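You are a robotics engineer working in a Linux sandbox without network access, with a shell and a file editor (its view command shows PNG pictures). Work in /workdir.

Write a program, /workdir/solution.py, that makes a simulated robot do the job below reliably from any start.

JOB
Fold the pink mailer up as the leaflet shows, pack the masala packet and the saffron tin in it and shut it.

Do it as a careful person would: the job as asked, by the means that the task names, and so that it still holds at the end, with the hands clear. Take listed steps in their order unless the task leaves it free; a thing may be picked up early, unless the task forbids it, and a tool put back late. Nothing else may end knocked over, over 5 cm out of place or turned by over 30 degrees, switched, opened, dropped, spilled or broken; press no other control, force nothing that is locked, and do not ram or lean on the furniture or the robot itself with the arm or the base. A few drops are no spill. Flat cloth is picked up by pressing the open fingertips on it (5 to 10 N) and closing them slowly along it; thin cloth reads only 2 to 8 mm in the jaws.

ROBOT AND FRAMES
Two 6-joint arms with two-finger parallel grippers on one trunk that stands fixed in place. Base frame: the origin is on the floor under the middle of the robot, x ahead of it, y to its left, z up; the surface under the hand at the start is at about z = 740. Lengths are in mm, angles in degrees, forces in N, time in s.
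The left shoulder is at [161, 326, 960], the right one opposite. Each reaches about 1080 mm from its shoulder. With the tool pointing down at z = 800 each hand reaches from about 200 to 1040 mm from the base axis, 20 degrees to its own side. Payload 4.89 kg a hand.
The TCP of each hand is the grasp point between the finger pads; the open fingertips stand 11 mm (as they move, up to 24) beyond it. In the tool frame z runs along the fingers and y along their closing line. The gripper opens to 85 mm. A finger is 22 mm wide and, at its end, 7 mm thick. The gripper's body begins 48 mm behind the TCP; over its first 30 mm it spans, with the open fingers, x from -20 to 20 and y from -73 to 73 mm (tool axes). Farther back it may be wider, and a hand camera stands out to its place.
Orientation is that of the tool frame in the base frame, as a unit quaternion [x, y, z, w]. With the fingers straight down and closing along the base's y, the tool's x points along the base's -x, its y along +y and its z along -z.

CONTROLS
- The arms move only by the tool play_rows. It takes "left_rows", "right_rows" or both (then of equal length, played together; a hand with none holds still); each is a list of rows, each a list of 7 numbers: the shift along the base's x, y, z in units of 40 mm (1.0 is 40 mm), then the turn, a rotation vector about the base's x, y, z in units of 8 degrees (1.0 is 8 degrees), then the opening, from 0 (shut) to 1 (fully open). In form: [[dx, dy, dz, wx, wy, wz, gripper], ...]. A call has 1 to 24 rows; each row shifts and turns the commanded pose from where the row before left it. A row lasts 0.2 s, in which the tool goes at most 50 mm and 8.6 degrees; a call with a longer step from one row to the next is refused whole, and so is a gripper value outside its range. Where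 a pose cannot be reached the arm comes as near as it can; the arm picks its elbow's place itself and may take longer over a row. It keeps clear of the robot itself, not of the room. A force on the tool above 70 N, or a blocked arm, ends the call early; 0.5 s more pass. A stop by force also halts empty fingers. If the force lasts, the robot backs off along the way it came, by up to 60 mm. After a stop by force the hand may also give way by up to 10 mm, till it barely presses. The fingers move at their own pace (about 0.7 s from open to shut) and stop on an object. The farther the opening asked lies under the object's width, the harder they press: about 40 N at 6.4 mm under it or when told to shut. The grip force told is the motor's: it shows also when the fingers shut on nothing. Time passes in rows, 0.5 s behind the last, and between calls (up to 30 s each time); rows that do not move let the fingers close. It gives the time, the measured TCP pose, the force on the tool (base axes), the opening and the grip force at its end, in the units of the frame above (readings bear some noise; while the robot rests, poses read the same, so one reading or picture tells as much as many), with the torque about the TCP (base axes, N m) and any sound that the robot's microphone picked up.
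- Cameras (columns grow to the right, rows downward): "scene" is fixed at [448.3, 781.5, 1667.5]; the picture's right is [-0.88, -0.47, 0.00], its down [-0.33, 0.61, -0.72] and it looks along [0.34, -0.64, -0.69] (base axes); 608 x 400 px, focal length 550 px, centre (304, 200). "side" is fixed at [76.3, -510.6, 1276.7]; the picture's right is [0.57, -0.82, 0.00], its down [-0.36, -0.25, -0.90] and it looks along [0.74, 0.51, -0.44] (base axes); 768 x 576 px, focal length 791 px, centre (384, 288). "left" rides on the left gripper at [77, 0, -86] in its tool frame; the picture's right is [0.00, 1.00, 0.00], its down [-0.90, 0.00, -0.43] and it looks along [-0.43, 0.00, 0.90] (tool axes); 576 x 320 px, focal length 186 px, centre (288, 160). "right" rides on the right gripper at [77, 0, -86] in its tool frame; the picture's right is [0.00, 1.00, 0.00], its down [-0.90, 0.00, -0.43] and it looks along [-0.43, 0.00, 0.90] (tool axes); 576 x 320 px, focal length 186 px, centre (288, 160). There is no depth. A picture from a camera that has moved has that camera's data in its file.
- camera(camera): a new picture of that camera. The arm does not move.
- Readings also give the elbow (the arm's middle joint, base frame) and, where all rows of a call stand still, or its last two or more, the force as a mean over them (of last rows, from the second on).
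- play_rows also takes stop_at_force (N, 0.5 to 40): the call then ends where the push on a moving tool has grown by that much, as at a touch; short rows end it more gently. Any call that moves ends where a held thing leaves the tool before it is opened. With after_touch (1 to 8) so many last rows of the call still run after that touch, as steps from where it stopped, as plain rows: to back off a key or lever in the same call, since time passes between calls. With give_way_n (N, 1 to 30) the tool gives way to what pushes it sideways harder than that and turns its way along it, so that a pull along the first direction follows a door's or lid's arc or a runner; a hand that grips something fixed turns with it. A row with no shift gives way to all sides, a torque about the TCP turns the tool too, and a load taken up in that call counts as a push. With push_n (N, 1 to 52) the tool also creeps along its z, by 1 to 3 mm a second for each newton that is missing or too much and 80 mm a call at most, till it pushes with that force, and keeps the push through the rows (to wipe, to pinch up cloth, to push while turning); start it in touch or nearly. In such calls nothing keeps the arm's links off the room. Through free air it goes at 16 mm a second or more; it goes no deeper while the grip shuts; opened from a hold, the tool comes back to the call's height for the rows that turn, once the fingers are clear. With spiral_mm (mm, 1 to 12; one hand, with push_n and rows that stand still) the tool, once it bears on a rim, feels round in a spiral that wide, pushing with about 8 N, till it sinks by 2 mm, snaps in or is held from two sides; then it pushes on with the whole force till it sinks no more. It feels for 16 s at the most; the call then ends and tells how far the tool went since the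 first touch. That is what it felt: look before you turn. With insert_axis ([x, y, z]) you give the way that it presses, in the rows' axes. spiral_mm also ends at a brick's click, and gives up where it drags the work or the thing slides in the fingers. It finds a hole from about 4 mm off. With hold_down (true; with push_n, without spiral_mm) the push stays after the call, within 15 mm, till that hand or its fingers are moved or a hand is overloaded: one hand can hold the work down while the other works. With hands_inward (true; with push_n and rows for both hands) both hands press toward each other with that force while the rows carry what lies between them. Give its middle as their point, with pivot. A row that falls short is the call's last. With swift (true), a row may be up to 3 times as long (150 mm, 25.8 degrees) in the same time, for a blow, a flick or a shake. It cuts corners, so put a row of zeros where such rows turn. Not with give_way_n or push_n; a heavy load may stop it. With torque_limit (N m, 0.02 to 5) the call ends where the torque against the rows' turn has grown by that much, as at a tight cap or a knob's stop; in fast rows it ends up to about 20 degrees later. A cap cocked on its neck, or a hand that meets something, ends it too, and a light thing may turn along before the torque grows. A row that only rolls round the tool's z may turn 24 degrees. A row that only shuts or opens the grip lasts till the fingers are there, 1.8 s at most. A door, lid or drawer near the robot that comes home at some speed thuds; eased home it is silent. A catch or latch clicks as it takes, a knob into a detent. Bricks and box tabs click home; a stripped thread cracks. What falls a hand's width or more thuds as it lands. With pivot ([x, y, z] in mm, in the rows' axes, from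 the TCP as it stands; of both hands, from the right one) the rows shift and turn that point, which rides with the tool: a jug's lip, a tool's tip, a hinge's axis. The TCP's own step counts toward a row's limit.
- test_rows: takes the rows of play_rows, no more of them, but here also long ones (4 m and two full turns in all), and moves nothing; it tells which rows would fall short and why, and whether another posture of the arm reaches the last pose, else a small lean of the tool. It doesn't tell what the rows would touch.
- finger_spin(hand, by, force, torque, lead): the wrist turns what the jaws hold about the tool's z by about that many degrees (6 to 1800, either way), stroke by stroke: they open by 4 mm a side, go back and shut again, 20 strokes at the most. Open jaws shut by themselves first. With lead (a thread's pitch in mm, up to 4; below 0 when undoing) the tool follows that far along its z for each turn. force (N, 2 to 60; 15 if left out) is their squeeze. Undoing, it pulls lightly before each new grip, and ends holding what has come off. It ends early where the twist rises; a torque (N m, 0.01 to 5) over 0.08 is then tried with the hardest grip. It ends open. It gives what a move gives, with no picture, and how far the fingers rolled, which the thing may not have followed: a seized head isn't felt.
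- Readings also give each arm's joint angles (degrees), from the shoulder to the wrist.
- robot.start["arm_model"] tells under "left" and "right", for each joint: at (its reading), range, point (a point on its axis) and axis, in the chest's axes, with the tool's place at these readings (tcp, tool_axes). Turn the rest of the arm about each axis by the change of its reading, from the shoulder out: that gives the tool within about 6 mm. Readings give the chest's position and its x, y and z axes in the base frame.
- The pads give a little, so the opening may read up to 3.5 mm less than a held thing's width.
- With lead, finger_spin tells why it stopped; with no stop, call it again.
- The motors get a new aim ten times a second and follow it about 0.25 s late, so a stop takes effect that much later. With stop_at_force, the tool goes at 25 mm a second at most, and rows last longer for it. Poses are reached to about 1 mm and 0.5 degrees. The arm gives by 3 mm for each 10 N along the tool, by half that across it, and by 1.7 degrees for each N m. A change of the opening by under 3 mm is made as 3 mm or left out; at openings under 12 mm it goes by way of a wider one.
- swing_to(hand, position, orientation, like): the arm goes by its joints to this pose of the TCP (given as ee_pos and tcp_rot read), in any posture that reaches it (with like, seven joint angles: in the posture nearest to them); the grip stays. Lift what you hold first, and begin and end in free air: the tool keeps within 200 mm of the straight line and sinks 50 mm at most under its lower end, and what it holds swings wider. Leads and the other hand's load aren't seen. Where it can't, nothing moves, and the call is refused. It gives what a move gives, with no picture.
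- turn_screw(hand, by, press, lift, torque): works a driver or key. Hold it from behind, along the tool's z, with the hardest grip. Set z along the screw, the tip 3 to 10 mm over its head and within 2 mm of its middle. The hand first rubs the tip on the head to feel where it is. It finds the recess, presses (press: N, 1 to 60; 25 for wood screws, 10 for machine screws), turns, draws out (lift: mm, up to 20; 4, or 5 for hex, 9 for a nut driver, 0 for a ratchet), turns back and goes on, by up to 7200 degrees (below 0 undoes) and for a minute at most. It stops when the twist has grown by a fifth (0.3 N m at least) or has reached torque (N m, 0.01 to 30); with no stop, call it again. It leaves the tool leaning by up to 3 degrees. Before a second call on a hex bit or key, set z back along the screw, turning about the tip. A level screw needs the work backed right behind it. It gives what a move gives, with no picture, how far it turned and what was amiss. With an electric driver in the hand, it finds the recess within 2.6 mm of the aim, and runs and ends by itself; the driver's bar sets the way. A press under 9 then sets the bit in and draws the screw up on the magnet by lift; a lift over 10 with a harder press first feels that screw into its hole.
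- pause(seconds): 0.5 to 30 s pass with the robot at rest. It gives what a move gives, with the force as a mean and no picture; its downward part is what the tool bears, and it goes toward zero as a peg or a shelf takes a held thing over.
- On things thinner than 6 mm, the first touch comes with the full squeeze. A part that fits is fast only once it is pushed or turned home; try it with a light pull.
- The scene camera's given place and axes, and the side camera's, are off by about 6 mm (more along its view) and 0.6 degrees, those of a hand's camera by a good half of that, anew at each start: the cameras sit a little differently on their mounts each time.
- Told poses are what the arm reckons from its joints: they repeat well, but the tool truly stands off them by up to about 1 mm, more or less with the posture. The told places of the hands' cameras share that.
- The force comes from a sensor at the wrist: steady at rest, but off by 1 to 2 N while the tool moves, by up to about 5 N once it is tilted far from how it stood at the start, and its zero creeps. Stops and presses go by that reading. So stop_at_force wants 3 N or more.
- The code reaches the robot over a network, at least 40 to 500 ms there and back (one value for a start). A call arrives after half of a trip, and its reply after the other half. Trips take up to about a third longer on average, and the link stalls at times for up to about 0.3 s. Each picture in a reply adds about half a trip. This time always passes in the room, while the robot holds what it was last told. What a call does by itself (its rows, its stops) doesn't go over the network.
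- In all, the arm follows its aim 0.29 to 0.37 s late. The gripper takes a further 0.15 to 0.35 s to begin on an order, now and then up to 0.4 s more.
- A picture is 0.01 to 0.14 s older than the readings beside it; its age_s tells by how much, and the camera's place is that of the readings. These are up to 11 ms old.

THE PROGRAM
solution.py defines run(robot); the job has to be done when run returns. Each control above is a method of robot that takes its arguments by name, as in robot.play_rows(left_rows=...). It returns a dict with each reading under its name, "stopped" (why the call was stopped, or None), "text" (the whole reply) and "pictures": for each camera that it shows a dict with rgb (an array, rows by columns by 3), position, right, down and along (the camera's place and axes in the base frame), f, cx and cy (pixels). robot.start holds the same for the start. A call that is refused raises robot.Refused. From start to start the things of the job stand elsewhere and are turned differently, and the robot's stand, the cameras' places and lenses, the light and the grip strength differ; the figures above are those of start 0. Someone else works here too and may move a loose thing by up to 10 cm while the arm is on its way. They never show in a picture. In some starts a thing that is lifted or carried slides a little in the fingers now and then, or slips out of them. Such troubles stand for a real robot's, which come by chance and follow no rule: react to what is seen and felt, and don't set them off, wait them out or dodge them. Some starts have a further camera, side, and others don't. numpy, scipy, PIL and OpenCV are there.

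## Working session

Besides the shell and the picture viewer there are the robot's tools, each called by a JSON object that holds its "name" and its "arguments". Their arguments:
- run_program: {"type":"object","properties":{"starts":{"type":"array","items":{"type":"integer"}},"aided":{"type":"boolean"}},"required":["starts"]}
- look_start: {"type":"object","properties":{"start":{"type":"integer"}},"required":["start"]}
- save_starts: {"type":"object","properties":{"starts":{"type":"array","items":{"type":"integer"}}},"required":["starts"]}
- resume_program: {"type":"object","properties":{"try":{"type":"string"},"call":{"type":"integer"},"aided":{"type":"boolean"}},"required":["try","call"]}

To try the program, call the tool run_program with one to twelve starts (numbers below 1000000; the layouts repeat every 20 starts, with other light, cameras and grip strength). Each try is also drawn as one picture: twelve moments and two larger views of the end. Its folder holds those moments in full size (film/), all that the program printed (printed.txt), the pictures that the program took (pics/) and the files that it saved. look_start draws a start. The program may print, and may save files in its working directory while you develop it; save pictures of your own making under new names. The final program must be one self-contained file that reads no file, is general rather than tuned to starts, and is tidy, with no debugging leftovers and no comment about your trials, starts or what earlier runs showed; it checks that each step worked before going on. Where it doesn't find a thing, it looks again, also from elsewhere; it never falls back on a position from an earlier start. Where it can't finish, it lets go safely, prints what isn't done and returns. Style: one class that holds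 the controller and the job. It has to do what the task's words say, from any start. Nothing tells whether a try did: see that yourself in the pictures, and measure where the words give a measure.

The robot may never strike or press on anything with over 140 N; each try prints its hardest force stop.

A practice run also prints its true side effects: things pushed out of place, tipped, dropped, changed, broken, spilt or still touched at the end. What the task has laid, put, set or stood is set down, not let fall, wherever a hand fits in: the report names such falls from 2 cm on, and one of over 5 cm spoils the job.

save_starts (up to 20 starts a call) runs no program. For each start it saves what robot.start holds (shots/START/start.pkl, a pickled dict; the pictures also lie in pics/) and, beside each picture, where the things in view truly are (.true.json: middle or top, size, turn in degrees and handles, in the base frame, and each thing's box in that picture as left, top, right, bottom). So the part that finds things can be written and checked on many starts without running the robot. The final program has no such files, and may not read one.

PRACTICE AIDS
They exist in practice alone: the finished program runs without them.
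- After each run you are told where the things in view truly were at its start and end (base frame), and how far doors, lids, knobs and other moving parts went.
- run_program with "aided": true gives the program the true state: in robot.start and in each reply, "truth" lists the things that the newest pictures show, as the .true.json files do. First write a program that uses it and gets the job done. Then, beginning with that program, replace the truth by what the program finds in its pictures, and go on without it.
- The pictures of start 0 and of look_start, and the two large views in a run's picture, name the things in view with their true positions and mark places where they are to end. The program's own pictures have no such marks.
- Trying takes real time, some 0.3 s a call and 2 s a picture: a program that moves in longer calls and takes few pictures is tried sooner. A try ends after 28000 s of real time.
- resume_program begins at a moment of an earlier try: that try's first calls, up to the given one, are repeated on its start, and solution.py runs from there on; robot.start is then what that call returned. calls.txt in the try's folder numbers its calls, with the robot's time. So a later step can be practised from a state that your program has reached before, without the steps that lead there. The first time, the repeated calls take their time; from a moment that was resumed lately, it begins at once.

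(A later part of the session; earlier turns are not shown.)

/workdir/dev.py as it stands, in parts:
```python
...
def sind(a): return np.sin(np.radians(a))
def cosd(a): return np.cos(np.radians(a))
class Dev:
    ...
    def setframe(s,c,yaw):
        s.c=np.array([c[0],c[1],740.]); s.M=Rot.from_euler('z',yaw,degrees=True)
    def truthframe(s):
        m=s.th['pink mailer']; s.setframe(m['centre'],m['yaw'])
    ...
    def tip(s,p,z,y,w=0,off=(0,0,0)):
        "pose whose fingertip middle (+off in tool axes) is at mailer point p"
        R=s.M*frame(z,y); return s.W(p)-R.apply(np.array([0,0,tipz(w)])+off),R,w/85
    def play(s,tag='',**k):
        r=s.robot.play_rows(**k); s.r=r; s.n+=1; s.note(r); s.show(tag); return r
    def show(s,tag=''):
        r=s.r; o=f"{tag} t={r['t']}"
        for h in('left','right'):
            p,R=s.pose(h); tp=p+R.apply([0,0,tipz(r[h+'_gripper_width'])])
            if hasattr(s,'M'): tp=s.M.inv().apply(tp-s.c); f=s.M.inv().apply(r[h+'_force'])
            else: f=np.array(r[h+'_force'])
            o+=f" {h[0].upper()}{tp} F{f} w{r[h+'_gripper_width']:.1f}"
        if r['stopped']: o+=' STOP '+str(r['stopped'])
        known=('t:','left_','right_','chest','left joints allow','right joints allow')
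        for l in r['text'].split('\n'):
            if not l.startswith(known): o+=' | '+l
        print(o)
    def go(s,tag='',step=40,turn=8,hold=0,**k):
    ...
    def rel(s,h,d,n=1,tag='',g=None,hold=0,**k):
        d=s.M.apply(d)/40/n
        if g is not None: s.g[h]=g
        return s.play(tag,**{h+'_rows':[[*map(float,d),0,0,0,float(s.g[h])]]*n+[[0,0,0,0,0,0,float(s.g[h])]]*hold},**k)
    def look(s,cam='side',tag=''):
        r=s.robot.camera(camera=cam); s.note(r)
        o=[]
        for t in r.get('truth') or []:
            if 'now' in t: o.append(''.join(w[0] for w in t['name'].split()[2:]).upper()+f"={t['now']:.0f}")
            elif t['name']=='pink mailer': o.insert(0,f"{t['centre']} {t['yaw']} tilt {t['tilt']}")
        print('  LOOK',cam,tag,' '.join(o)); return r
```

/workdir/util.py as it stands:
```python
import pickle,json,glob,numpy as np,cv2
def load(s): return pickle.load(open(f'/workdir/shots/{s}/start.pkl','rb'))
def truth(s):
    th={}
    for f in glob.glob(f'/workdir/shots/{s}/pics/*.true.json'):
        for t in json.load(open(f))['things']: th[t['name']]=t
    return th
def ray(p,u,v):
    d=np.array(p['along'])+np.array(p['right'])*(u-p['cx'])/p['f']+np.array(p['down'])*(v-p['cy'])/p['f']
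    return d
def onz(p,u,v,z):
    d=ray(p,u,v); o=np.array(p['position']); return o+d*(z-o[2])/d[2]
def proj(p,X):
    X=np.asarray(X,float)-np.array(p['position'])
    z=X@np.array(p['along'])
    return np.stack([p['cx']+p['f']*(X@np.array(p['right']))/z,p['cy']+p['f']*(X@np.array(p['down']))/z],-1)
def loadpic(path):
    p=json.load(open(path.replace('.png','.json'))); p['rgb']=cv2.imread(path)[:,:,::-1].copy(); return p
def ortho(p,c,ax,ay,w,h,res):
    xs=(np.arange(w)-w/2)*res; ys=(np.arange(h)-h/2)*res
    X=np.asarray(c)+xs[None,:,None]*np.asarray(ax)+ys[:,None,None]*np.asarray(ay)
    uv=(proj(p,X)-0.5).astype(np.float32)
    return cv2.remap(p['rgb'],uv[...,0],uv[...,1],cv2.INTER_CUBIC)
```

{"name": "run_program", "arguments": {"starts": [4], "aided": true}}

```text
start 4: the program ran to its end; ended at 72 s after 33 calls; force stops 0; side effects: gift mailer is still touched; picture: runs/003_start4/film.png
truly, at the start (base frame, mm): pink mailer middle [734.0, -31.0, 741.0], turned -73.0 degrees; masala packet middle [805.0, 284.0, 749.0], turned 86.0 degrees; pink mailer inside top [738.0, -30.0, 743.0], turned -73.0 degrees; saffron tin middle [905.0, -335.0, 749.0], turned -39.0 degrees; pink mailer left inner wall middle [679.0, 153.0, 741.0], turned to 0.0 degrees (shut 90.0, open 0.0); pink mailer left wall top middle [689.0, 119.0, 741.0], turned to 0.0 degrees (shut 90.0, open 0.0); pink mailer left outer wall middle [699.0, 85.0, 741.0], turned to -0.0 degrees (shut 90.0, open 0.0); pink mailer left back ear middle [784.0, 97.0, 741.0], turned to 0.0 degrees (shut 90.0, open 0.0); pink mailer left front ear middle [621.0, 48.0, 741.0], turned to -0.0 degrees (shut 90.0, open 0.0); pink mailer left lid wing middle [869.0, 115.0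, 741.0], turned to 0.0 degrees (shut 90.0, open 0.0); pink mailer right inner wall middle [789.0, -215.0, 741.0], turned to 0.0 degrees (shut 90.0, open 0.0); pink mailer right front ear middle [684.0, -160.0, 741.0], turned to -0.0 degrees (shut 90.0, open 0.0); pink mailer right wall top middle [779.0, -181.0, 741.0], turned to 0.0 degrees (shut 90.0, open 0.0); pink mailer back wall middle [817.0, -6.0, 741.0], turned to -0.0 degrees (shut 90.0, open 0.0); pink mailer right outer wall middle [769.0, -147.0, 741.0], turned to -0.0 degrees (shut 90.0, open 0.0); pink mailer front wall middle [651.0, -56.0, 741.0], turned to 0.0 degrees (shut 90.0, open 0.0)
truly, at the end (base frame, mm): pink mailer middle [736.0, -34.0, 741.0], turned -73.0 degrees; masala packet middle [805.0, 284.0, 749.0], turned 86.0 degrees; pink mailer inside top [740.0, -32.0, 743.0], turned -73.0 degrees; saffron tin middle [905.0, -335.0, 749.0], turned -39.0 degrees; pink mailer front wall middle [654.0, -59.0, 742.0], turned to 0.0 degrees (shut 90.0, open 0.0); pink mailer left outer wall middle [701.0, 82.0, 742.0], turned to 0.0 degrees (shut 90.0, open 0.0); pink mailer back wall middle [819.0, -8.0, 741.0], turned to 0.0 degrees (shut 90.0, open 0.0); pink mailer left back ear middle [786.0, 95.0, 742.0], turned to 0.0 degrees (shut 90.0, open 0.0); pink mailer right front ear middle [687.0, -162.0, 742.0], turned to -0.0 degrees (shut 90.0, open 0.0); pink mailer left wall top middle [690.0, 116.0, 742.0], turned to -0.0 degrees (shut 90.0, open 0.0); pink mailer left front ear middle [623.0, 46.0, 742.0], turned to 0.0 degrees (shut 90.0, open 0.0); pink mailer left inner wall middle [680.0, 150.0, 742.0], turned to -0.0 degrees (shut 90.0, open 0.0); pink mailer right outer wall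 middle [772.0, -149.0, 742.0], turned to 0.0 degrees (shut 90.0, open 0.0); pink mailer lid middle [900.0, 17.0, 742.0], turned to -0.0 degrees (shut 90.0, open 0.0); pink mailer left lid wing middle [871.0, 113.0, 741.0], turned to 0.0 degrees (shut 90.0, open 0.0); pink mailer right back ear middle [849.0, -113.0, 742.0], turned to 0.0 degrees (shut 90.0, open 0.0)
truly, parts that move: pink mailer left inner wall turns from 90 (shut) to 0 (open) degrees: 0 at the start, 0 to 0 on the way, -0 at the end; pink mailer left wall top turns from 90 (shut) to 0 (open) degrees: 0 at the start, 0 to 0 on the way, -0 at the end; pink mailer left outer wall turns from 90 (shut) to 0 (open) degrees: -0 at the start, -0 to -0 on the way, 0 at the end; pink mailer left back ear turns from 90 (shut) to 0 (open) degrees: 0 at the start, 0 to 0 on the way, 0 at the end; pink mailer left front ear turns from 90 (shut) to 0 (open) degrees: -0 at the start, -0 to -0 on the way, 0 at the end; pink mailer left lid wing turns from 90 (shut) to 0 (open) degrees: 0 at the start, 0 to 0 on the way, 0 at the end; pink mailer right inner wall turns from 90 (shut) to 0 (open) degrees: 0 at the start, 0 to 0 on the way, 0 at the end; pink mailer right front ear turns from 90 (shut) to 0 (open) degrees: -0 at the start, -0 to -0 on the way, -0 at the end
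got
still t=22.5 L[-37.3  26.3   6.3] F[-3.7 -1.2 14.4] w0.0 R[  40.  -129.     0.5] F[-0.3 -0.6  0.2] w0.0
  LOOK side  [736.0, -33.0, 741.0] -73.0 tilt 0 FW=0 LOW=0 BW=0 RFE=-0 LBE=0 LWT=-0 LFE=0 LIW=-0 ROW=0 L=-0 LLW=0 RBE=0
L 64.0394907999991
arc5 t=24.9 L[-37.2  26.3   6.3] F[-3.7 -1.2 14.5] w0.0 R[  39.6 -128.6    6.6] F[ 0.4 -0.2 -0.5] w0.0
  LOOK side  [736.0, -33.0, 741.0] -73.0 tilt 0 FW=0 LOW=0 BW=0 LBE=0 RFE=-0 LWT=-0 LFE=0 LIW=-0 ROW=0 L=-0 LLW=0 RBE=0
arc10 t=27.2 L[-37.1  26.3   6.3] F[-3.8 -1.  14.4] w0.0 R[  39.7 -127.7   11.7] F[ 0.4 -0.4 -0.5] w0.0
  LOOK side  [736.0, -33.0, 741.0] -73.0 tilt 0 FW=0 LOW=0 BW=0 LBE=0 RFE=-0 LWT=-0 LFE=0 LIW=-0 L=-0 LLW=0 ROW=0 RBE=0
arc20 t=30.4 L[-37.1  26.3   6.3] F[-3.9 -1.1 14.3] w0.0 R[  40.9 -124.5   23.1] F[ 0.6 -0.9 -0.8] w0.0
  LOOK side  [736.0, -33.0, 741.0] -73.0 tilt 0 FW=0 LOW=0 BW=0 LBE=0 RFE=-0 LWT=-0 LFE=0 LIW=-0 L=-0 ROW=0 LLW=0 RBE=0
arc30 t=32.8 L[-37.1  26.3   6.3] F[-3.7 -0.7 14.4] w0.0 R[  39.4 -120.6   19.7] F[ 0.5 -0.3 -0.1] w0.0
  LOOK side  [736.0, -33.0, 741.0] -73.0 tilt 0 FW=0 LOW=0 BW=0 LBE=0 RFE=-0 LWT=-0 LFE=0 LIW=-0 ROW=0 L=-0 LLW=0 RBE=0
arc45 t=36.2 L[-37.   26.3   6.3] F[-3.4 -1.2 14.3] w0.0 R[  39.9 -109.7   27.9] F[ 0.2 -0.2 -0.6] w0.0
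  LOOK side  [736.0, -33.0, 741.0] -73.0 tilt 0 FW=0 LOW=0 BW=0 LBE=0 RFE=-0 LWT=-0 LFE=0 LIW=-0 ROW=0 L=-0 LLW=0 RWT=-0
push60 t=38.5 L[-37.   26.3   6.3] F[-3.2 -1.  14.2] w0.0 R[ 39.9 -98.8  25.1] F[ 0.3 -0.7 -0.3] w0.0
  LOOK side  [736.0, -33.0, 741.0] -73.0 tilt 0 FW=0 LOW=0 BW=0 RFE=-0 LBE=0 LWT=-0 LFE=0 ROW=0 LIW=-0 L=-0 LLW=0 RWT=-0
back t=41.1 L[-37.   26.3   6.3] F[-3.5 -1.  14.4] w0.0 R[  39.5 -143.7   25. ] F[ 0.4  0.5 -0.5] w0.0
  LOOK side released [736.0, -33.0, 741.0] -73.0 tilt 0 LOW=0 BW=0 FW=0 LBE=0 RFE=-0 LWT=-0 LFE=0 LIW=-0 L=-0 LLW=0 RBE=0 ROW=0
push90 t=46.9 L[-37.   26.3   6.3] F[-3.4 -1.1 14.1] w0.0 R[ 38.7 -72.8  24.9] F[ 0.3 -0.4 -0.2] w0.0
push90 t=48.6 L[-37.   26.3   6.3] F[-3.2 -0.9 14. ] w0.0 R[ 38.5 -66.5  25. ] F[ 0.5 -0.6 -0.2] w0.0
  LOOK side  [736.0, -33.0, 741.0] -73.0 tilt 0 FW=0 LOW=0 BW=0 LBE=0 RFE=-0 LWT=-0 ROW=0 LFE=0 RWT=-0 LIW=-0 L=-0 LLW=0
back t=51.2 L[-37.   26.3   6.3] F[-3.  -0.9 14.4] w0.0 R[  38.6 -112.2   24.7] F[-0.2  0.4 -0.5] w0.0
  LOOK side released [736.0, -33.0, 741.0] -73.0 tilt 0 FW=0 LOW=0 BW=0 LBE=0 RFE=-0 LWT=-0 LFE=0 LIW=-0 ROW=0 L=-0 LLW=0 RBE=0
  LOOK side 20s [736.0, -34.0, 741.0] -73.0 tilt 0 FW=0 LOW=0 BW=0 LBE=0 RFE=-0 LWT=-0 LFE=0 LIW=-0 ROW=0 L=-0 LLW=0 RBE=0
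```

```bash
cd /workdir; head -14 runs/003_start4/printed.txt; python3 sheet.py last side 3 734 -31 800 250 10 22
```

```text
pre t=3.5 L[-39.6  25.4  60.4] F[-1.8 -0.1  1. ] w0.0 R[  40.7 -135.    59.3] F[ 0.4 -0.1 -0.3] w0.0
hold t=7.4 L[-40.   25.3   6.8] F[-1.1  0.2  1.3] w0.0 R[  40.7 -135.1   59.5] F[ 0.3 -0.1 -0.1] w0.0 STOP stopped in row 16 (left hand): the force on the tool changed by as much as was asked; the commanded pose now lies on the row's line, as far along as the tool got | stopped in row 16 (left hand): the force on the tool changed by as much as was asked; the commanded pose now lies on the row's line, as far along as the tool got
push t=8.9 L[-37.5  25.9   6.4] F[-6.  -1.5 12.9] w0.0 R[  40.5 -135.3   59.8] F[ 0.4  0.1 -0.1] w0.0
r t=10.1 L[-37.5  25.9   6.3] F[-4.6 -2.4 14.8] w0.0 R[  40.2 -135.6   11.9] F[0.  0.  0.4] w0.0
table t=13.6 L[-37.5  26.    6.3] F[-4.8 -2.2 14.4] w0.0 R[  40.3 -135.4   -0. ] F[ 0.2 -0.3 -0.1] w0.0 STOP stopped in row 14 (right hand): the force on the tool changed by as much as was asked; the commanded pose now lies on the row's line, as far along as the tool got | stopped in row 14 (right hand): the force on the tool changed by as much as was asked; the commanded pose now lies on the row's line, as far along as the tool got
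still t=14.9 L[-37.5  26.    6.3] F[-4.7 -2.  14.7] w0.0 R[  40.2 -135.4    0.2] F[ 0.4 -0.3  0. ] w0.0
still t=16.2 L[-37.4  26.    6.3] F[-4.6 -1.9 14.5] w0.0 R[  40.2 -135.4    0.2] F[ 0.5 -0.3 -0.2] w0.0
  LOOK side  [735.0, -33.0, 741.0] -73.0 tilt 0 FW=0 LOW=0 BW=0 LBE=0 RFE=-0 LWT=-0 LFE=0 LIW=-0 L=-0 LLW=0 ROW=0 RBE=0
up t=17.9 L[-37.4  26.    6.3] F[-4.4 -2.  14.4] w0.0 R[  39.8 -134.6    0.4] F[-0.3 -0.2  0.4] w0.0
edge t=21.1 L[-37.3  26.3   6.3] F[-3.8 -1.2 14.2] w0.0 R[  40.  -128.9    0.5] F[-0.1 -0.5 -0.1] w0.0 STOP stopped in row 13 (right hand): the force on the tool changed by as much as was asked; the commanded pose now lies on the row's line, as far along as the tool got | stopped in row 13 (right hand): the force on the tool changed by as much as was asked; the commanded pose now lies on the row's line, as far along as the tool got
still t=22.5 L[-37.3  26.3   6.3] F[-3.7 -1.2 14.4] w0.0 R[  40.  -129.     0.5] F[-0.3 -0.6  0.2] w0.0
  LOOK side  [736.0, -33.0, 741.0] -73.0 tilt 0 FW=0 LOW=0 BW=0 RFE=-0 LBE=0 LWT=-0 LFE=0 LIW=-0 ROW=0 L=-0 LLW=0 RBE=0
L 64.0394907999991
arc5 t=24.9 L[-37.2  26.3   6.3] F[-3.7 -1.2 14.5] w0.0 R[  39.6 -128.6    6.6] F[ 0.4 -0.2 -0.5] w0.0
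/workdir/runs/003_start4 5
```

View /workdir/v/s.png

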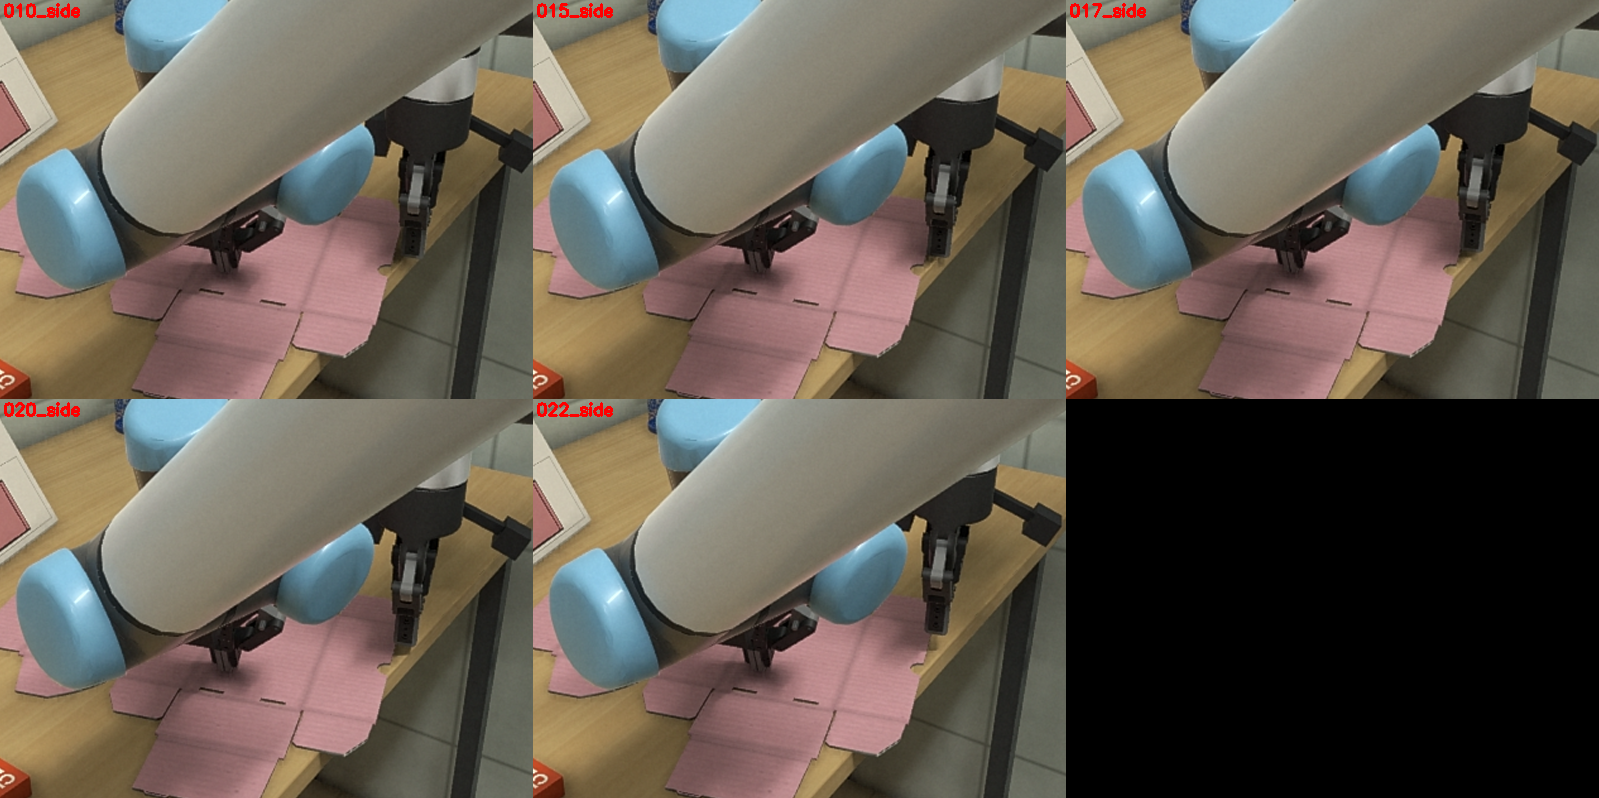

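```bash
cd /workdir; python3 - <<'E'
s=open('dev.py').read()
s=s.replace("""        if r['stopped']: o+=' STOP '+str(r['stopped'])""","""        if r['stopped']: o+=' STOP '+str(r['stopped']).replace('the force on the tool changed by as much as was asked; the commanded pose now lies on the row\\'s line, as far along as the tool got','touch')""")
s=s.replace("if not l.startswith(known): o+=' | '+l","if not l.startswith(known) and l!=r['stopped']: o+=' | '+l")
s=s.replace("o.append(''.join(w[0] for w in t['name'].split()[2:]).upper()+f\"={t['now']:.0f}\")","o+=[''.join(w[0] for w in t['name'].split()[2:]).upper()+f\"={t['now']:.0f}\"]*(abs(t['now'])>0.6)")
open('dev.py','w').write(s)
E
cat > solution.py <<'E'
import sys; sys.path.insert(0,'/workdir')
from dev import *
def run(robot):
    d=Dev(robot); d.setframe([734,-31],-73); d.g['left']=d.g['right']=0
    DN=[0,0,-1]
    for i in range(3): d.rel('right',[0,0.5,0],1,'in',hold=3)
    d.rel('right',[0,0,0],3,'still')
    L=64; prev=0
    for a in (2,5,10,20,30,40):
        d.rel('right',[0,L*(cosd(prev)-cosd(a)),L*(sind(a)-sind(prev))],4,f'arc{a}',hold=3); prev=a
        d.look('side')
    for a in (60,90):
        d.rel('right',[0,L*(cosd(prev)-cosd(a)),0],8,f'arc{a}',hold=3); prev=a
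        d.look('side')
        d.rel('right',[0,-45,0],5,'back',hold=3)
        d.look('side','released')
        d.rel('right',[0,45,0],5,'back',hold=3)
    d.rel('right',[0,-45,0],5,'back',hold=3)
    robot.pause(seconds=20); d.look('side','20s')
E
cat runs/003_start4/calls.txt | head -14
```

```text
1 3.5 s play_rows
2 7.4 s play_rows
3 8.9 s play_rows
4 10.1 s play_rows
5 13.6 s play_rows
6 14.9 s play_rows
7 16.2 s play_rows
8 16.4 s camera
9 17.9 s play_rows
10 21.1 s play_rows
11 22.5 s play_rows
12 22.6 s camera
13 24.9 s play_rows
14 25.0 s camera
```

{"name": "resume_program", "arguments": {"try": "003_start4", "call": 11, "aided": true}}

```text
start 4: the program ran to its end; ended at 82 s after 29 calls; force stops 0; side effects: gift mailer is still touched; picture: runs/004_start4/film.png
truly, at the start (base frame, mm): pink mailer middle [734.0, -31.0, 741.0], turned -73.0 degrees; masala packet middle [805.0, 284.0, 749.0], turned 86.0 degrees; pink mailer inside top [738.0, -30.0, 743.0], turned -73.0 degrees; saffron tin middle [905.0, -335.0, 749.0], turned -39.0 degrees; pink mailer left inner wall middle [679.0, 153.0, 741.0], turned to 0.0 degrees (shut 90.0, open 0.0); pink mailer left wall top middle [689.0, 119.0, 741.0], turned to 0.0 degrees (shut 90.0, open 0.0); pink mailer left outer wall middle [699.0, 85.0, 741.0], turned to -0.0 degrees (shut 90.0, open 0.0); pink mailer left back ear middle [784.0, 97.0, 741.0], turned to 0.0 degrees (shut 90.0, open 0.0); pink mailer left front ear middle [621.0, 48.0, 741.0], turned to -0.0 degrees (shut 90.0, open 0.0); pink mailer left lid wing middle [869.0, 115.0, 741.0], turned to 0.0 degrees (shut 90.0, open 0.0); pink mailer right inner wall middle [789.0, -215.0, 741.0], turned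 to 0.0 degrees (shut 90.0, open 0.0); pink mailer right front ear middle [684.0, -160.0, 741.0], turned to -0.0 degrees (shut 90.0, open 0.0); pink mailer right wall top middle [779.0, -181.0, 741.0], turned to 0.0 degrees (shut 90.0, open 0.0); pink mailer back wall middle [817.0, -6.0, 741.0], turned to -0.0 degrees (shut 90.0, open 0.0); pink mailer right outer wall middle [769.0, -147.0, 741.0], turned to -0.0 degrees (shut 90.0, open 0.0); pink mailer front wall middle [651.0, -56.0, 741.0], turned to 0.0 degrees (shut 90.0, open 0.0)
truly, at the end (base frame, mm): pink mailer middle [737.0, -34.0, 741.0], turned -73.0 degrees; masala packet middle [805.0, 284.0, 749.0], turned 86.0 degrees; pink mailer inside top [740.0, -32.0, 743.0], turned -73.0 degrees; saffron tin middle [905.0, -335.0, 749.0], turned -39.0 degrees; pink mailer front wall middle [654.0, -59.0, 742.0], turned to 1.2 degrees (shut 90.0, open 0.0); pink mailer left outer wall middle [701.0, 82.0, 742.0], turned to 0.0 degrees (shut 90.0, open 0.0); pink mailer back wall middle [819.0, -8.0, 741.0], turned to 0.0 degrees (shut 90.0, open 0.0); pink mailer left back ear middle [786.0, 96.0, 742.0], turned to 0.0 degrees (shut 90.0, open 0.0); pink mailer right front ear middle [688.0, -163.0, 742.0], turned to -0.0 degrees (shut 90.0, open 0.0); pink mailer left wall top middle [690.0, 116.0, 742.0], turned to -0.0 degrees (shut 90.0, open 0.0); pink mailer left front ear middle [623.0, 45.0, 742.0], turned to 0.0 degrees (shut 90.0, open 0.0); pink mailer left inner wall middle [680.0, 150.0, 742.0], turned to -0.0 degrees (shut 90.0, open 0.0); pink mailer right outer wall middle [773.0, -149.0, 742.0], turned to 0.0 degrees (shut 90.0, open 0.0); pink mailer lid middle [900.0, 17.0, 742.0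], turned to -0.0 degrees (shut 90.0, open 0.0); pink mailer left lid wing middle [870.0, 114.0, 741.0], turned to 0.0 degrees (shut 90.0, open 0.0); pink mailer right back ear middle [850.0, -112.0, 742.0], turned to 0.0 degrees (shut 90.0, open 0.0)
truly, parts that move: pink mailer left inner wall turns from 90 (shut) to 0 (open) degrees: 0 at the start, 0 to 0 on the way, -0 at the end; pink mailer left wall top turns from 90 (shut) to 0 (open) degrees: 0 at the start, 0 to 0 on the way, -0 at the end; pink mailer left outer wall turns from 90 (shut) to 0 (open) degrees: -0 at the start, -0 to -0 on the way, 0 at the end; pink mailer left back ear turns from 90 (shut) to 0 (open) degrees: 0 at the start, 0 to 0 on the way, 0 at the end; pink mailer left front ear turns from 90 (shut) to 0 (open) degrees: -0 at the start, -0 to -0 on the way, 0 at the end; pink mailer left lid wing turns from 90 (shut) to 0 (open) degrees: 0 at the start, 0 to 0 on the way, 0 at the end; pink mailer right inner wall turns from 90 (shut) to 0 (open) degrees: 0 at the start, 0 to 0 on the way, 0 at the end; pink mailer right front ear turns from 90 (shut) to 0 (open) degrees: -0 at the start, -0 to -0 on the way, -0 at the end
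in t=24.0 L[-37.1  26.3   6.5] F[-3.8 -1.  14.6] w0.0 R[  40.  -129.     0.5] F[-0.4 -0.6  0. ] w0.0
in t=25.6 L[-37.1  26.3   6.5] F[-3.9 -0.9 14.2] w0.0 R[  39.9 -128.8    0.6] F[-0.2 -3.3  0.1] w0.0
in t=27.1 L[-37.1  26.3   6.5] F[-3.7 -0.9 14.3] w0.0 R[  39.9 -128.7    0.6] F[-0.  -3.1  0.2] w0.0
still t=28.6 L[-37.   26.4   6.5] F[-3.6 -1.  14.4] w0.0 R[  40.2 -128.5    0.4] F[ 0.4 -4.2 -0.1] w0.0
arc2 t=30.8 L[-37.   26.5   6.5] F[-3.6 -0.4 14.3] w0.0 R[  40.3 -128.5    2. ] F[ 0.6 -3.2 -0.7] w0.0
  LOOK side  [736.0, -33.0, 741.0] -73.0 tilt 0 FW=1
arc5 t=33.2 L[-36.9  26.7   6.5] F[-3.2 -0.5 14.2] w0.0 R[  40.  -127.5    6.2] F[-0.  -0.4 -0.5] w0.0
  LOOK side  [737.0, -33.0, 741.0] -73.0 tilt 0 FW=1
arc10 t=35.5 L[-36.9  26.7   6.5] F[-3.2 -0.3 14.2] w0.0 R[  39.6 -126.6   12. ] F[ 0.2 -0.4 -0.8] w0.0
  LOOK side  [737.0, -33.0, 741.0] -73.0 tilt 0 FW=1
arc20 t=37.9 L[-36.9  26.7   6.5] F[-3.2 -0.3 14.4] w0.0 R[  40.1 -123.6   22.6] F[-0.4 -0.4 -0.8] w0.0
  LOOK side  [737.0, -33.0, 741.0] -73.0 tilt 0 FW=1
arc30 t=40.3 L[-36.8  26.6   6.5] F[-3.1 -0.4 14.1] w0.0 R[  40.1 -119.4   32.4] F[-0.4 -0.7 -0.6] w0.0
  LOOK side  [737.0, -33.0, 741.0] -73.0 tilt 0 FW=1
arc40 t=42.7 L[-36.8  26.6   6.5] F[-3.2 -0.2 14.1] w0.0 R[  40.3 -113.    41.5] F[ 0.2 -0.2 -0.6] w0.0
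  LOOK side  [737.0, -33.0, 741.0] -73.0 tilt 0 FW=1
arc60 t=45.9 L[-36.8  26.6   6.5] F[-3.1 -0.3 14.1] w0.0 R[ 40.1 -95.9  41.5] F[-0.1 -0.1  0.1] w0.0
  LOOK side  [737.0, -33.0, 741.0] -73.0 tilt 0 FW=1
back t=48.5 L[-36.8  26.6   6.5] F[-2.9 -0.3 14.2] w0.0 R[  40.3 -140.9   41.6] F[ 0.2  0.1 -0.2] w0.0
  LOOK side released [737.0, -33.0, 741.0] -73.0 tilt 0 FW=1
back t=51.0 L[-36.8  26.6   6.5] F[-2.9 -0.4 14.1] w0.0 R[ 40.  -95.9  41.6] F[ 0.3 -0.7 -0.3] w0.0
arc90 t=54.0 L[-36.8  26.6   6.5] F[-2.8 -0.4 14.2] w0.0 R[ 39.6 -64.1  41.4] F[ 0.2 -0.9  0.4] w0.0
  LOOK side  [737.0, -33.0, 741.0] -73.0 tilt 0 FW=1
back t=56.6 L[-36.8  26.6   6.5] F[-2.9 -0.4 14.2] w0.0 R[  39.3 -109.    41.9] F[-0.2 -0.2 -0.3] w0.0
  LOOK side released [737.0, -33.0, 741.0] -73.0 tilt 0 FW=1
back t=59.1 L[-36.8  26.6   6.5] F[-2.9 -0.3 14.1] w0.0 R[ 39.7 -64.3  41.4] F[ 0.2 -0.7  0.2] w0.0
back t=61.5 L[-36.8  26.6   6.5] F[-2.7 -0.3 14.2] w0.0 R[  39.3 -109.    41.4] F[ 0.6  0.6 -0.1] w0.0
  LOOK side 20s [737.0, -34.0, 741.0] -73.0 tilt 0 FW=1
```

```bash
cd /workdir; cat > solution.py <<'E'
import sys; sys.path.insert(0,'/workdir')
from dev import *
def run(robot):
    d=Dev(robot); d.setframe([734,-31],-73); d.g['left']=d.g['right']=0
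    DN=[0,0,-1]
    d.rel('left',[0,0,0],4,'push',push_n=30,hold_down=True)
    d.rel('right',[0,2.5,0],2,'in',hold=2)
    L=64; prev=0
    for a in (3,6,10,20,30,40):
        d.rel('right',[0,L*(cosd(prev)-cosd(a)),L*(sind(a)-sind(prev))],4,f'arc{a}',hold=2); prev=a
        d.look('side')
    for a in (60,90):
        d.rel('right',[0,L*(cosd(prev)-cosd(a)),0],8,f'arc{a}',hold=3); prev=a
        d.look('side')
        d.rel('right',[0,-45,0],5,'back',hold=3)
        d.look('side','released')
        d.rel('right',[0,45,0],5,'back',hold=3)
    d.rel('right',[0,-45,0],5,'back',hold=3)
    robot.pause(seconds=20); d.look('side','20s')
E
```

```text
(no output)
```

{"name": "resume_program", "arguments": {"try": "003_start4", "call": 11, "aided": true}}

```text
start 4: the program ran to its end; ended at 78 s after 27 calls; force stops 0; side effects: gift mailer is still touched; picture: runs/005_start4/film.png
truly, at the start (base frame, mm): pink mailer middle [734.0, -31.0, 741.0], turned -73.0 degrees; masala packet middle [805.0, 284.0, 749.0], turned 86.0 degrees; pink mailer inside top [738.0, -30.0, 743.0], turned -73.0 degrees; saffron tin middle [905.0, -335.0, 749.0], turned -39.0 degrees; pink mailer left inner wall middle [679.0, 153.0, 741.0], turned to 0.0 degrees (shut 90.0, open 0.0); pink mailer left wall top middle [689.0, 119.0, 741.0], turned to 0.0 degrees (shut 90.0, open 0.0); pink mailer left outer wall middle [699.0, 85.0, 741.0], turned to -0.0 degrees (shut 90.0, open 0.0); pink mailer left back ear middle [784.0, 97.0, 741.0], turned to 0.0 degrees (shut 90.0, open 0.0); pink mailer left front ear middle [621.0, 48.0, 741.0], turned to -0.0 degrees (shut 90.0, open 0.0); pink mailer left lid wing middle [869.0, 115.0, 741.0], turned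 to 0.0 degrees (shut 90.0, open 0.0); pink mailer right inner wall middle [789.0, -215.0, 741.0], turned to 0.0 degrees (shut 90.0, open 0.0); pink mailer right front ear middle [684.0, -160.0, 741.0], turned to -0.0 degrees (shut 90.0, open 0.0); pink mailer right wall top middle [779.0, -181.0, 741.0], turned to 0.0 degrees (shut 90.0, open 0.0); pink mailer back wall middle [817.0, -6.0, 741.0], turned to -0.0 degrees (shut 90.0, open 0.0); pink mailer right outer wall middle [769.0, -147.0, 741.0], turned to -0.0 degrees (shut 90.0, open 0.0); pink mailer front wall middle [651.0, -56.0, 741.0], turned to 0.0 degrees (shut 90.0, open 0.0)
truly, at the end (base frame, mm): pink mailer middle [738.0, -36.0, 741.0], turned -73.0 degrees; masala packet middle [805.0, 284.0, 749.0], turned 86.0 degrees; pink mailer inside top [742.0, -34.0, 743.0], turned -73.0 degrees; saffron tin middle [905.0, -335.0, 749.0], turned -39.0 degrees; pink mailer front wall middle [656.0, -61.0, 742.0], turned to 1.2 degrees (shut 90.0, open 0.0); pink mailer left outer wall middle [702.0, 80.0, 742.0], turned to 0.1 degrees (shut 90.0, open 0.0); pink mailer back wall middle [821.0, -10.0, 741.0], turned to 0.0 degrees (shut 90.0, open 0.0); pink mailer left back ear middle [787.0, 93.0, 742.0], turned to 0.0 degrees (shut 90.0, open 0.0); pink mailer right front ear middle [689.0, -165.0, 742.0], turned to -0.0 degrees (shut 90.0, open 0.0); pink mailer left wall top middle [692.0, 114.0, 742.0], turned to -0.0 degrees (shut 90.0, open 0.0); pink mailer left front ear middle [625.0, 43.0, 742.0], turned to 0.0 degrees (shut 90.0, open 0.0); pink mailer left inner wall middle [681.0, 148.0, 742.0], turned to -0.0 degrees (shut 90.0, open 0.0); pink mailer right outer wall middle [774.0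, -151.0, 742.0], turned to 0.1 degrees (shut 90.0, open 0.0); pink mailer lid middle [902.0, 15.0, 742.0], turned to -0.0 degrees (shut 90.0, open 0.0); pink mailer left lid wing middle [872.0, 111.0, 741.0], turned to 0.0 degrees (shut 90.0, open 0.0); pink mailer right back ear middle [851.0, -114.0, 742.0], turned to 0.0 degrees (shut 90.0, open 0.0)
truly, parts that move: pink mailer left inner wall turns from 90 (shut) to 0 (open) degrees: 0 at the start, 0 to 0 on the way, -0 at the end; pink mailer left wall top turns from 90 (shut) to 0 (open) degrees: 0 at the start, 0 to 0 on the way, -0 at the end; pink mailer left outer wall turns from 90 (shut) to 0 (open) degrees: -0 at the start, -0 to 0.1 on the way, 0.1 at the end; pink mailer left back ear turns from 90 (shut) to 0 (open) degrees: 0 at the start, 0 to 0 on the way, 0 at the end; pink mailer left front ear turns from 90 (shut) to 0 (open) degrees: -0 at the start, -0 to -0 on the way, 0 at the end; pink mailer left lid wing turns from 90 (shut) to 0 (open) degrees: 0 at the start, 0 to 0 on the way, 0 at the end; pink mailer right inner wall turns from 90 (shut) to 0 (open) degrees: 0 at the start, 0 to 0 on the way, 0 at the end; pink mailer right front ear turns from 90 (shut) to 0 (open) degrees: -0 at the start, -0 to -0 on the way, -0 at the end
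push t=24.0 L[-36.3  26.6   6.2] F[-11.4  -4.5  26.7] w0.0 R[  39.8 -129.3    0.8] F[-0.5 -0.5  0. ] w0.0
in t=25.7 L[-36.1  26.8   6.1] F[-10.8  -3.8  26.3] w0.0 R[  40.  -128.4    1. ] F[ 1.2 -5.1  1.5] w0.0
arc3 t=27.6 L[-35.9  26.9   6.1] F[-10.2  -4.   27.1] w0.0 R[  39.6 -128.     3.2] F[ 0.9 -3.2 -0.4] w0.0
  LOOK side  [737.0, -34.0, 741.0] -73.0 tilt 0 FW=2
arc6 t=29.8 L[-35.6  27.2   6.3] F[-9.2 -2.8 28.5] w0.0 R[  39.6 -125.9    7. ] F[-0.1 -0.6 -0.5] w0.0
  LOOK side  [737.0, -34.0, 741.0] -73.0 tilt 0 FW=1
arc10 t=32.0 L[-35.5  27.2   6.3] F[-9.3 -3.1 28.3] w0.0 R[  40.4 -125.9   11.5] F[-0.1 -0.7 -0.4] w0.0
  LOOK side  [737.0, -35.0, 741.0] -73.0 tilt 0 FW=1
arc20 t=34.2 L[-35.3  27.2   6.3] F[-9.4 -3.  28.4] w0.0 R[  40.1 -123.3   22.4] F[ 0.  -0.5 -0.5] w0.0
  LOOK side  [737.0, -35.0, 741.0] -73.0 tilt 0 FW=1
arc30 t=36.4 L[-35.3  27.2   6.3] F[-9.3 -2.7 28.3] w0.0 R[  39.9 -118.1   32.5] F[-0.2 -0.4 -0.8] w0.0
  LOOK side  [738.0, -35.0, 741.0] -73.0 tilt 0 FW=1
arc40 t=38.5 L[-35.2  27.3   6.3] F[-8.5 -2.6 28.3] w0.0 R[  39.9 -112.1   41.6] F[ 0.3 -0.6 -0.9] w0.0
  LOOK side  [738.0, -35.0, 741.0] -73.0 tilt 0 FW=1
arc60 t=41.7 L[-35.1  27.2   6.3] F[-8.6 -2.4 28.5] w0.0 R[ 40.4 -95.4  41.3] F[-0.2 -0.7 -0.4] w0.0
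  LOOK side  [738.0, -35.0, 741.0] -73.0 tilt 0 FW=1
back t=44.3 L[-35.   27.3   6.3] F[-8.3 -2.5 28.5] w0.0 R[  39.9 -139.9   41.5] F[-0.2 -0.  -0.4] w0.0
  LOOK side released [738.0, -35.0, 741.0] -73.0 tilt 0 FW=1
back t=46.8 L[-35.   27.3   6.3] F[-8.1 -2.4 28.3] w0.0 R[ 39.7 -95.9  41.9] F[ 0.4 -1.  -0.7] w0.0
arc90 t=49.8 L[-35.   27.3   6. ] F[-7.7 -2.3 28.3] w0.0 R[ 39.6 -63.8  41.5] F[ 0.  -0.9 -0.6] w0.0
  LOOK side  [738.0, -35.0, 741.0] -73.0 tilt 0 FW=1
back t=52.4 L[-34.8  27.3   6. ] F[-7.6 -2.2 28.5] w0.0 R[  39.4 -108.5   41.7] F[0.1 0.5 0.3] w0.0
  LOOK side released [738.0, -35.0, 741.0] -73.0 tilt 0 FW=1
back t=55.0 L[-34.8  27.3   6. ] F[-7.1 -2.2 28.3] w0.0 R[ 39.4 -64.1  41.7] F[-0.1 -0.6  0.6] w0.0
back t=57.3 L[-34.7  27.3   6. ] F[-7.2 -2.1 28. ] w0.0 R[  39.6 -108.9   41.6] F[ 0.1 -0.6 -0.4] w0.0
  LOOK side 20s [738.0, -36.0, 741.0] -73.0 tilt 0 FW=1
```

```bash
cd /workdir; cat > solution.py <<'E'
import sys; sys.path.insert(0,'/workdir')
from dev import *
def run(robot):
    d=Dev(robot); d.truthframe()
    DN=[0,0,-1]
    d.go('pre',left=d.tip([0,30,60],DN,[1,0,0],85))
    d.go('pre',left=d.tip([0,30,10],DN,[1,0,0],85))
    d.go('hold',left=d.tip([0,30,-3],DN,[1,0,0],85),stop_at_force=4,step=4)
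    d.play('push',left_rows=[[0,0,0,0,0,0,1]]*3,push_n=10)
    d.play('drag',left_rows=[[-60/40/12,0,0,0,0,-17/8/12,1]]*12+[[0,0,0,0,0,0,1]]*2)
    d.rel('left',[0,0,40],2)
    d.look('side'); d.truthframe()
    zl=[sind(12),-sind(20),-1]
    d.go('pre',left=d.tip([-40,40,40],zl,[0,-1,0]),right=d.tip([40,-160,60],DN,[-1,0,0]))
    d.go('hold',left=d.tip([-40,40,-3],zl,[0,-1,0]),stop_at_force=5,step=4)
    d.rel('left',[0,0,-4],2,'press',hold=2)
    zr=[0,cosd(35),-sind(35)]
    d.go('r',right=d.tip([30,-140,30],zr,[-1,0,0]))
    d.go('r',right=d.tip([30,-140,-30],zr,[-1,0,0]))
    d.go('r',right=d.tip([30,-108,-14],zr,[-1,0,0]),hold=3)
    def at(a,r=54):
        # upper corner of the fingertip on the wall's outer face
        return d.tip([30,-54-r*cosd(a)-1.5*sind(a),1.5+r*sind(a)-1.5*cosd(a)],zr,[-1,0,0],off=[-11,0,0] if a<55 else [11,0,0])
    prev=0
    for a in (0,2,5,10,20,30,45,60,75,90,105,120,135):
        d.go(f'a{a}',right=[at(x) for x in np.linspace(prev,a,4)],hold=4); prev=a
        d.look('side')
        if a in (10,30,60,90,120,135):
            d.go('rel',right=[at(x) for x in np.linspace(a,max(a-60,-3),6)],hold=4); prev=max(a-60,-3)
            d.look('side','released')
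    robot.pause(seconds=20); d.look('side','20s')
E
```

```text
(no output)
```

{"name": "run_program", "arguments": {"starts": [4], "aided": true}}

```text
start 4: the program ran to its end; ended at 96 s after 53 calls; force stops 0; side effects: none; picture: runs/006_start4/film.png
truly, at the start (base frame, mm): pink mailer middle [734.0, -31.0, 741.0], turned -73.0 degrees; masala packet middle [805.0, 284.0, 749.0], turned 86.0 degrees; pink mailer inside top [738.0, -30.0, 743.0], turned -73.0 degrees; saffron tin middle [905.0, -335.0, 749.0], turned -39.0 degrees; pink mailer left inner wall middle [679.0, 153.0, 741.0], turned to 0.0 degrees (shut 90.0, open 0.0); pink mailer left wall top middle [689.0, 119.0, 741.0], turned to 0.0 degrees (shut 90.0, open 0.0); pink mailer left outer wall middle [699.0, 85.0, 741.0], turned to -0.0 degrees (shut 90.0, open 0.0); pink mailer left back ear middle [784.0, 97.0, 741.0], turned to 0.0 degrees (shut 90.0, open 0.0); pink mailer left front ear middle [621.0, 48.0, 741.0], turned to -0.0 degrees (shut 90.0, open 0.0); pink mailer left lid wing middle [869.0, 115.0, 741.0], turned to 0.0 degrees (shut 90.0, open 0.0); pink mailer right inner wall middle [789.0, -215.0, 741.0], turned to 0.0 degrees (shut 90.0, open 0.0); pink mailer right front ear middle [684.0, -160.0, 741.0], turned to -0.0 degrees (shut 90.0, open 0.0); pink mailer right wall top middle [779.0, -181.0, 741.0], turned to 0.0 degrees (shut 90.0, open 0.0); pink mailer back wall middle [817.0, -6.0, 741.0], turned to -0.0 degrees (shut 90.0, open 0.0); pink mailer right outer wall middle [769.0, -147.0, 741.0], turned to -0.0 degrees (shut 90.0, open 0.0); pink mailer front wall middle [651.0, -56.0, 741.0], turned to 0.0 degrees (shut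 90.0, open 0.0)
truly, at the end (base frame, mm): pink mailer middle [697.0, -27.0, 742.0], turned -82.0 degrees; masala packet middle [805.0, 284.0, 749.0], turned 86.0 degrees; pink mailer inside top [701.0, -26.0, 743.0], turned -82.0 degrees; saffron tin middle [905.0, -335.0, 749.0], turned -39.0 degrees; pink mailer front wall middle [612.0, -39.0, 742.0], turned to 0.2 degrees (shut 90.0, open 0.0); pink mailer back wall middle [783.0, -14.0, 742.0], turned to 0.0 degrees (shut 90.0, open 0.0); pink mailer right front ear middle [629.0, -147.0, 742.0], turned to -0.0 degrees (shut 90.0, open 0.0); pink mailer left outer wall middle [679.0, 93.0, 742.0], turned to 0.0 degrees (shut 90.0, open 0.0); pink mailer left back ear middle [765.0, 93.0, 742.0], turned to 0.4 degrees (shut 90.0, open 0.0); pink mailer right outer wall middle [715.0, -147.0, 742.0], turned to -0.0 degrees (shut 90.0, open 0.0); pink mailer left front ear middle [597.0, 68.0, 742.0], turned to 0.0 degrees (shut 90.0, open 0.0); pink mailer right back ear middle [797.0, -122.0, 742.0], turned to 0.0 degrees (shut 90.0, open 0.0); pink mailer left wall top middle [674.0, 128.0, 742.0], turned to -0.0 degrees (shut 90.0, open 0.0); pink mailer lid middle [867.0, -2.0, 742.0], turned to -0.0 degrees (shut 90.0, open 0.0); pink mailer right wall top middle [720.0, -182.0, 742.0], turned to 0.0 degrees (shut 90.0, open 0.0); pink mailer left inner wall middle [669.0, 163.0, 742.0], turned to 0.0 degrees (shut 90.0, open 0.0)
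truly, parts that move: pink mailer left inner wall turns from 90 (shut) to 0 (open) degrees: 0 at the start, 0 to 0 on the way, 0 at the end; pink mailer left wall top turns from 90 (shut) to 0 (open) degrees: 0 at the start, 0 to 0 on the way, -0 at the end; pink mailer left outer wall turns from 90 (shut) to 0 (open) degrees: -0 at the start, -0 to -0 on the way, 0 at the end; pink mailer left back ear turns from 90 (shut) to 0 (open) degrees: 0 at the start, 0 to 0.4 on the way, 0.4 at the end; pink mailer left front ear turns from 90 (shut) to 0 (open) degrees: -0 at the start, -0 to 0.1 on the way, 0 at the end; pink mailer left lid wing turns from 90 (shut) to 0 (open) degrees: 0 at the start, 0 to 0.1 on the way, 0.1 at the end; pink mailer right inner wall turns from 90 (shut) to 0 (open) degrees: 0 at the start, 0 to 0 on the way, 0 at the end; pink mailer right front ear turns from 90 (shut) to 0 (open) degrees: -0 at the start, -0 to -0 on the way, -0 at the end
 -29.0, 745.0] -82.0 tilt 2 BW=1
a10 t=33.6 L[-9.9 24.1 22.2] F[-0.5 -0.1  0. ] w0.0 R[  29.6 -114.4    1. ] F[-0.7 -0.8  0.1] w0.0
  LOOK side  [690.0, -28.0, 748.0] -82.0 tilt 2 BW=1 L=1
rel t=36.6 L[-10.   24.1  22.2] F[-0.3  0.   0.2] w0.0 R[  30.4 -113.8  -12.2] F[-0.9 -0.3 -0.2] w0.0
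  LOOK side released [691.0, -28.0, 741.0] -82.0 tilt 0 L=1
a20 t=39.1 L[-9.9 24.1 22.2] F[-0.4 -0.1  0.2] w0.0 R[  30.2 -111.9   10. ] F[-1.  -1.3 -0.7] w0.0
  LOOK side  [694.0, -28.0, 754.0] -82.0 tilt 4 BW=1 L=1
a30 t=41.7 L[-9.9 24.1 22.2] F[-0.3 -0.3  0.2] w0.0 R[  30.  -107.8   17.9] F[-0.9 -1.  -1.1] w0.0
  LOOK side  [698.0, -27.0, 758.0] -82.0 tilt 5 BW=1 L=1
rel t=44.7 L[-9.9 24.1 22.2] F[-0.3 -0.3  0.3] w0.0 R[  30.  -114.1  -11.2] F[-1.1 -0.9  0.3] w0.0
  LOOK side released [697.0, -27.0, 742.0] -82.0 tilt 0
a45 t=47.2 L[-9.9 24.1 22.2] F[-0.1 -0.3  0. ] w0.0 R[ 30.4 -99.   29.5] F[-1.2 -1.1 -0.6] w0.0
  LOOK side  [697.0, -27.0, 742.0] -82.0 tilt 0
a60 t=49.8 L[-9.9 24.1 22.2] F[-0.2 -0.3  0.3] w0.0 R[ 29.4 -76.5  56.8] F[-0.8 -1.2 -0.5] w0.0
  LOOK side  [697.0, -27.0, 742.0] -82.0 tilt 0
rel t=52.9 L[-9.9 24.1 22.2] F[-0.2 -0.3  0.1] w0.0 R[  29.7 -114.4   -9.4] F[-0.6 -0.7  0.4] w0.0
  LOOK side released [697.0, -27.0, 742.0] -82.0 tilt 0
a75 t=55.6 L[-9.9 24.1 22.2] F[-0.3 -0.3  0. ] w0.0 R[ 30.6 -63.4  62.8] F[-0.7 -0.7 -0.3] w0.0
  LOOK side  [697.0, -27.0, 742.0] -82.0 tilt 0
a90 t=58.2 L[-10.   24.1  22.2] F[-0.2 -0.1  0.2] w0.0 R[ 29.4 -48.5  64.1] F[-0.5 -1.1  0.1] w0.0
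  LOOK side  [697.0, -27.0, 742.0] -82.0 tilt 0
rel t=61.1 L[-9.9 24.1 22.2] F[-0.1 -0.3  0.2] w0.0 R[  30.6 -108.1   18.6] F[-0.9 -0.4  0.3] w0.0
  LOOK side released [697.0, -27.0, 742.0] -82.0 tilt 0
a105 t=63.9 L[-9.9 24.1 22.2] F[-0.3 -0.2  0.3] w0.0 R[ 30.2 -35.4  62.5] F[-0.3 -1.5  0. ] w0.0
  LOOK side  [697.0, -27.0, 742.0] -82.0 tilt 0
a120 t=66.5 L[-9.9 24.1 22.2] F[-0.4 -0.2  0.2] w0.0 R[ 29.9 -21.4  57.8] F[-0.9 -1.1  0.1] w0.0
  LOOK side  [697.0, -27.0, 742.0] -82.0 tilt 0
rel t=69.5 L[-9.9 24.1 22.2] F[-0.4 -0.2  0.3] w0.0 R[ 30.2 -76.2  56.8] F[-0.5 -0.1  0.3] w0.0
  LOOK side released [697.0, -27.0, 742.0] -82.0 tilt 0
a135 t=72.1 L[-9.9 24.1 22.2] F[-0.3 -0.3  0.2] w0.0 R[ 30.1 -10.8  49.7] F[-0.4 -1.2  0. ] w0.0
  LOOK side  [697.0, -27.0, 742.0] -82.0 tilt 0
rel t=75.1 L[-10.   24.1  22.2] F[-0.2 -0.3  0. ] w0.0 R[ 29.4 -63.1  61.9] F[-0.3 -0.3  0.5] w0.0
  LOOK side released [697.0, -27.0, 742.0] -82.0 tilt 0
  LOOK side 20s [697.0, -27.0, 742.0] -82.0 tilt 0
```

```bash
cd /workdir; head -14 runs/006_start4/printed.txt
```

```text
pre t=5.0 L[ 0.4 31.3 59.9] F[-0.4  0.   0. ] w85.3 R[ 267.4 -121.8  293.8] F[-0.2 -0.4 -0.3] w85.3
pre t=6.2 L[-1.1 29.9 10.1] F[-0.4 -0.4  0.2] w85.3 R[ 267.1 -121.9  294. ] F[ 0.2 -0.7 -0.4] w85.3
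hold t=7.7 L[ 0.2 30.3  2.3] F[-0.2 -0.4  1.1] w85.3 R[ 267.2 -121.8  293.9] F[ 0.1 -0.6  0. ] w85.3 STOP stopped in row 4 (left hand): touch
push t=9.1 L[ 0.  30.3  2.1] F[-0.6 -0.8 10.8] w85.5 R[ 267.1 -122.1  294.1] F[ 0.1 -0.4 -0.3] w85.3
drag t=12.6 L[-17.6 -26.5   1.3] F[1.  2.5 6.7] w86.8 R[ 267.1 -121.9  294. ] F[ 0.  -0.6  0. ] w85.3
 t=13.6 L[-18.4 -27.7  36. ] F[-0.1 -0.4 -0.3] w85.3 R[ 267.1 -122.   294.1] F[-0.2 -0.6 -0.2] w85.3 STOP stopped in row 2 (left hand): the held thing left the tool; the commanded pose is now the measured one
  LOOK side  [683.0, -30.0, 741.0] -82.0 tilt 0
pre t=15.8 L[-11.   25.1  26.6] F[-0.7 -0.1  0. ] w0.0 R[222.8 -64.3 220.5] F[ 0.4 -0.2  0.2] w0.0 | left hand out of reach, approached as far as the arm can: row 3 (row 3: joint 6 at its end (1 is at the shoulder); short by 4.0 mm and 5.0 degrees)
hold t=16.8 L[-10.3  23.8  26.6] F[-0.7  0.1  0. ] w0.0 R[222.7 -64.3 220.5] F[ 0.1 -0.4  0.1] w0.0 | left hand out of reach, approached as far as the arm can: row 1 (row 1: joint 6 at its end (1 is at the shoulder); short by 4.0 mm and 5.0 degrees)
press t=18.3 L[-10.3  23.3  22.4] F[-0.1 -0.1  0.4] w0.0 R[222.7 -64.3 220.5] F[ 0.3 -0.1  0.1] w0.0
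r t=20.6 L[-10.3  23.8  22.1] F[-0.4 -0.1  0.2] w0.0 R[  29.9 -139.7   30.3] F[-0.9 -0.9  0.3] w0.0
r t=21.8 L[-9.9 23.8 22.1] F[-0.1 -0.2  0.3] w0.0 R[  29.8 -141.   -30.1] F[-1.2 -0.5  0.2] w0.0
r t=23.4 L[-10.   24.2  22.2] F[-0.4 -0.2  0.1] w0.0 R[  30.3 -107.2  -13.9] F[-1.2 -1.1 -0.3] w0.0
a0 t=25.9 L[-9.9 24.1 22.2] F[-0.3 -0.2  0.1] w0.0 R[  29.8 -114.5   -9.3] F[-0.5 -0.6 -0.6] w0.0
```

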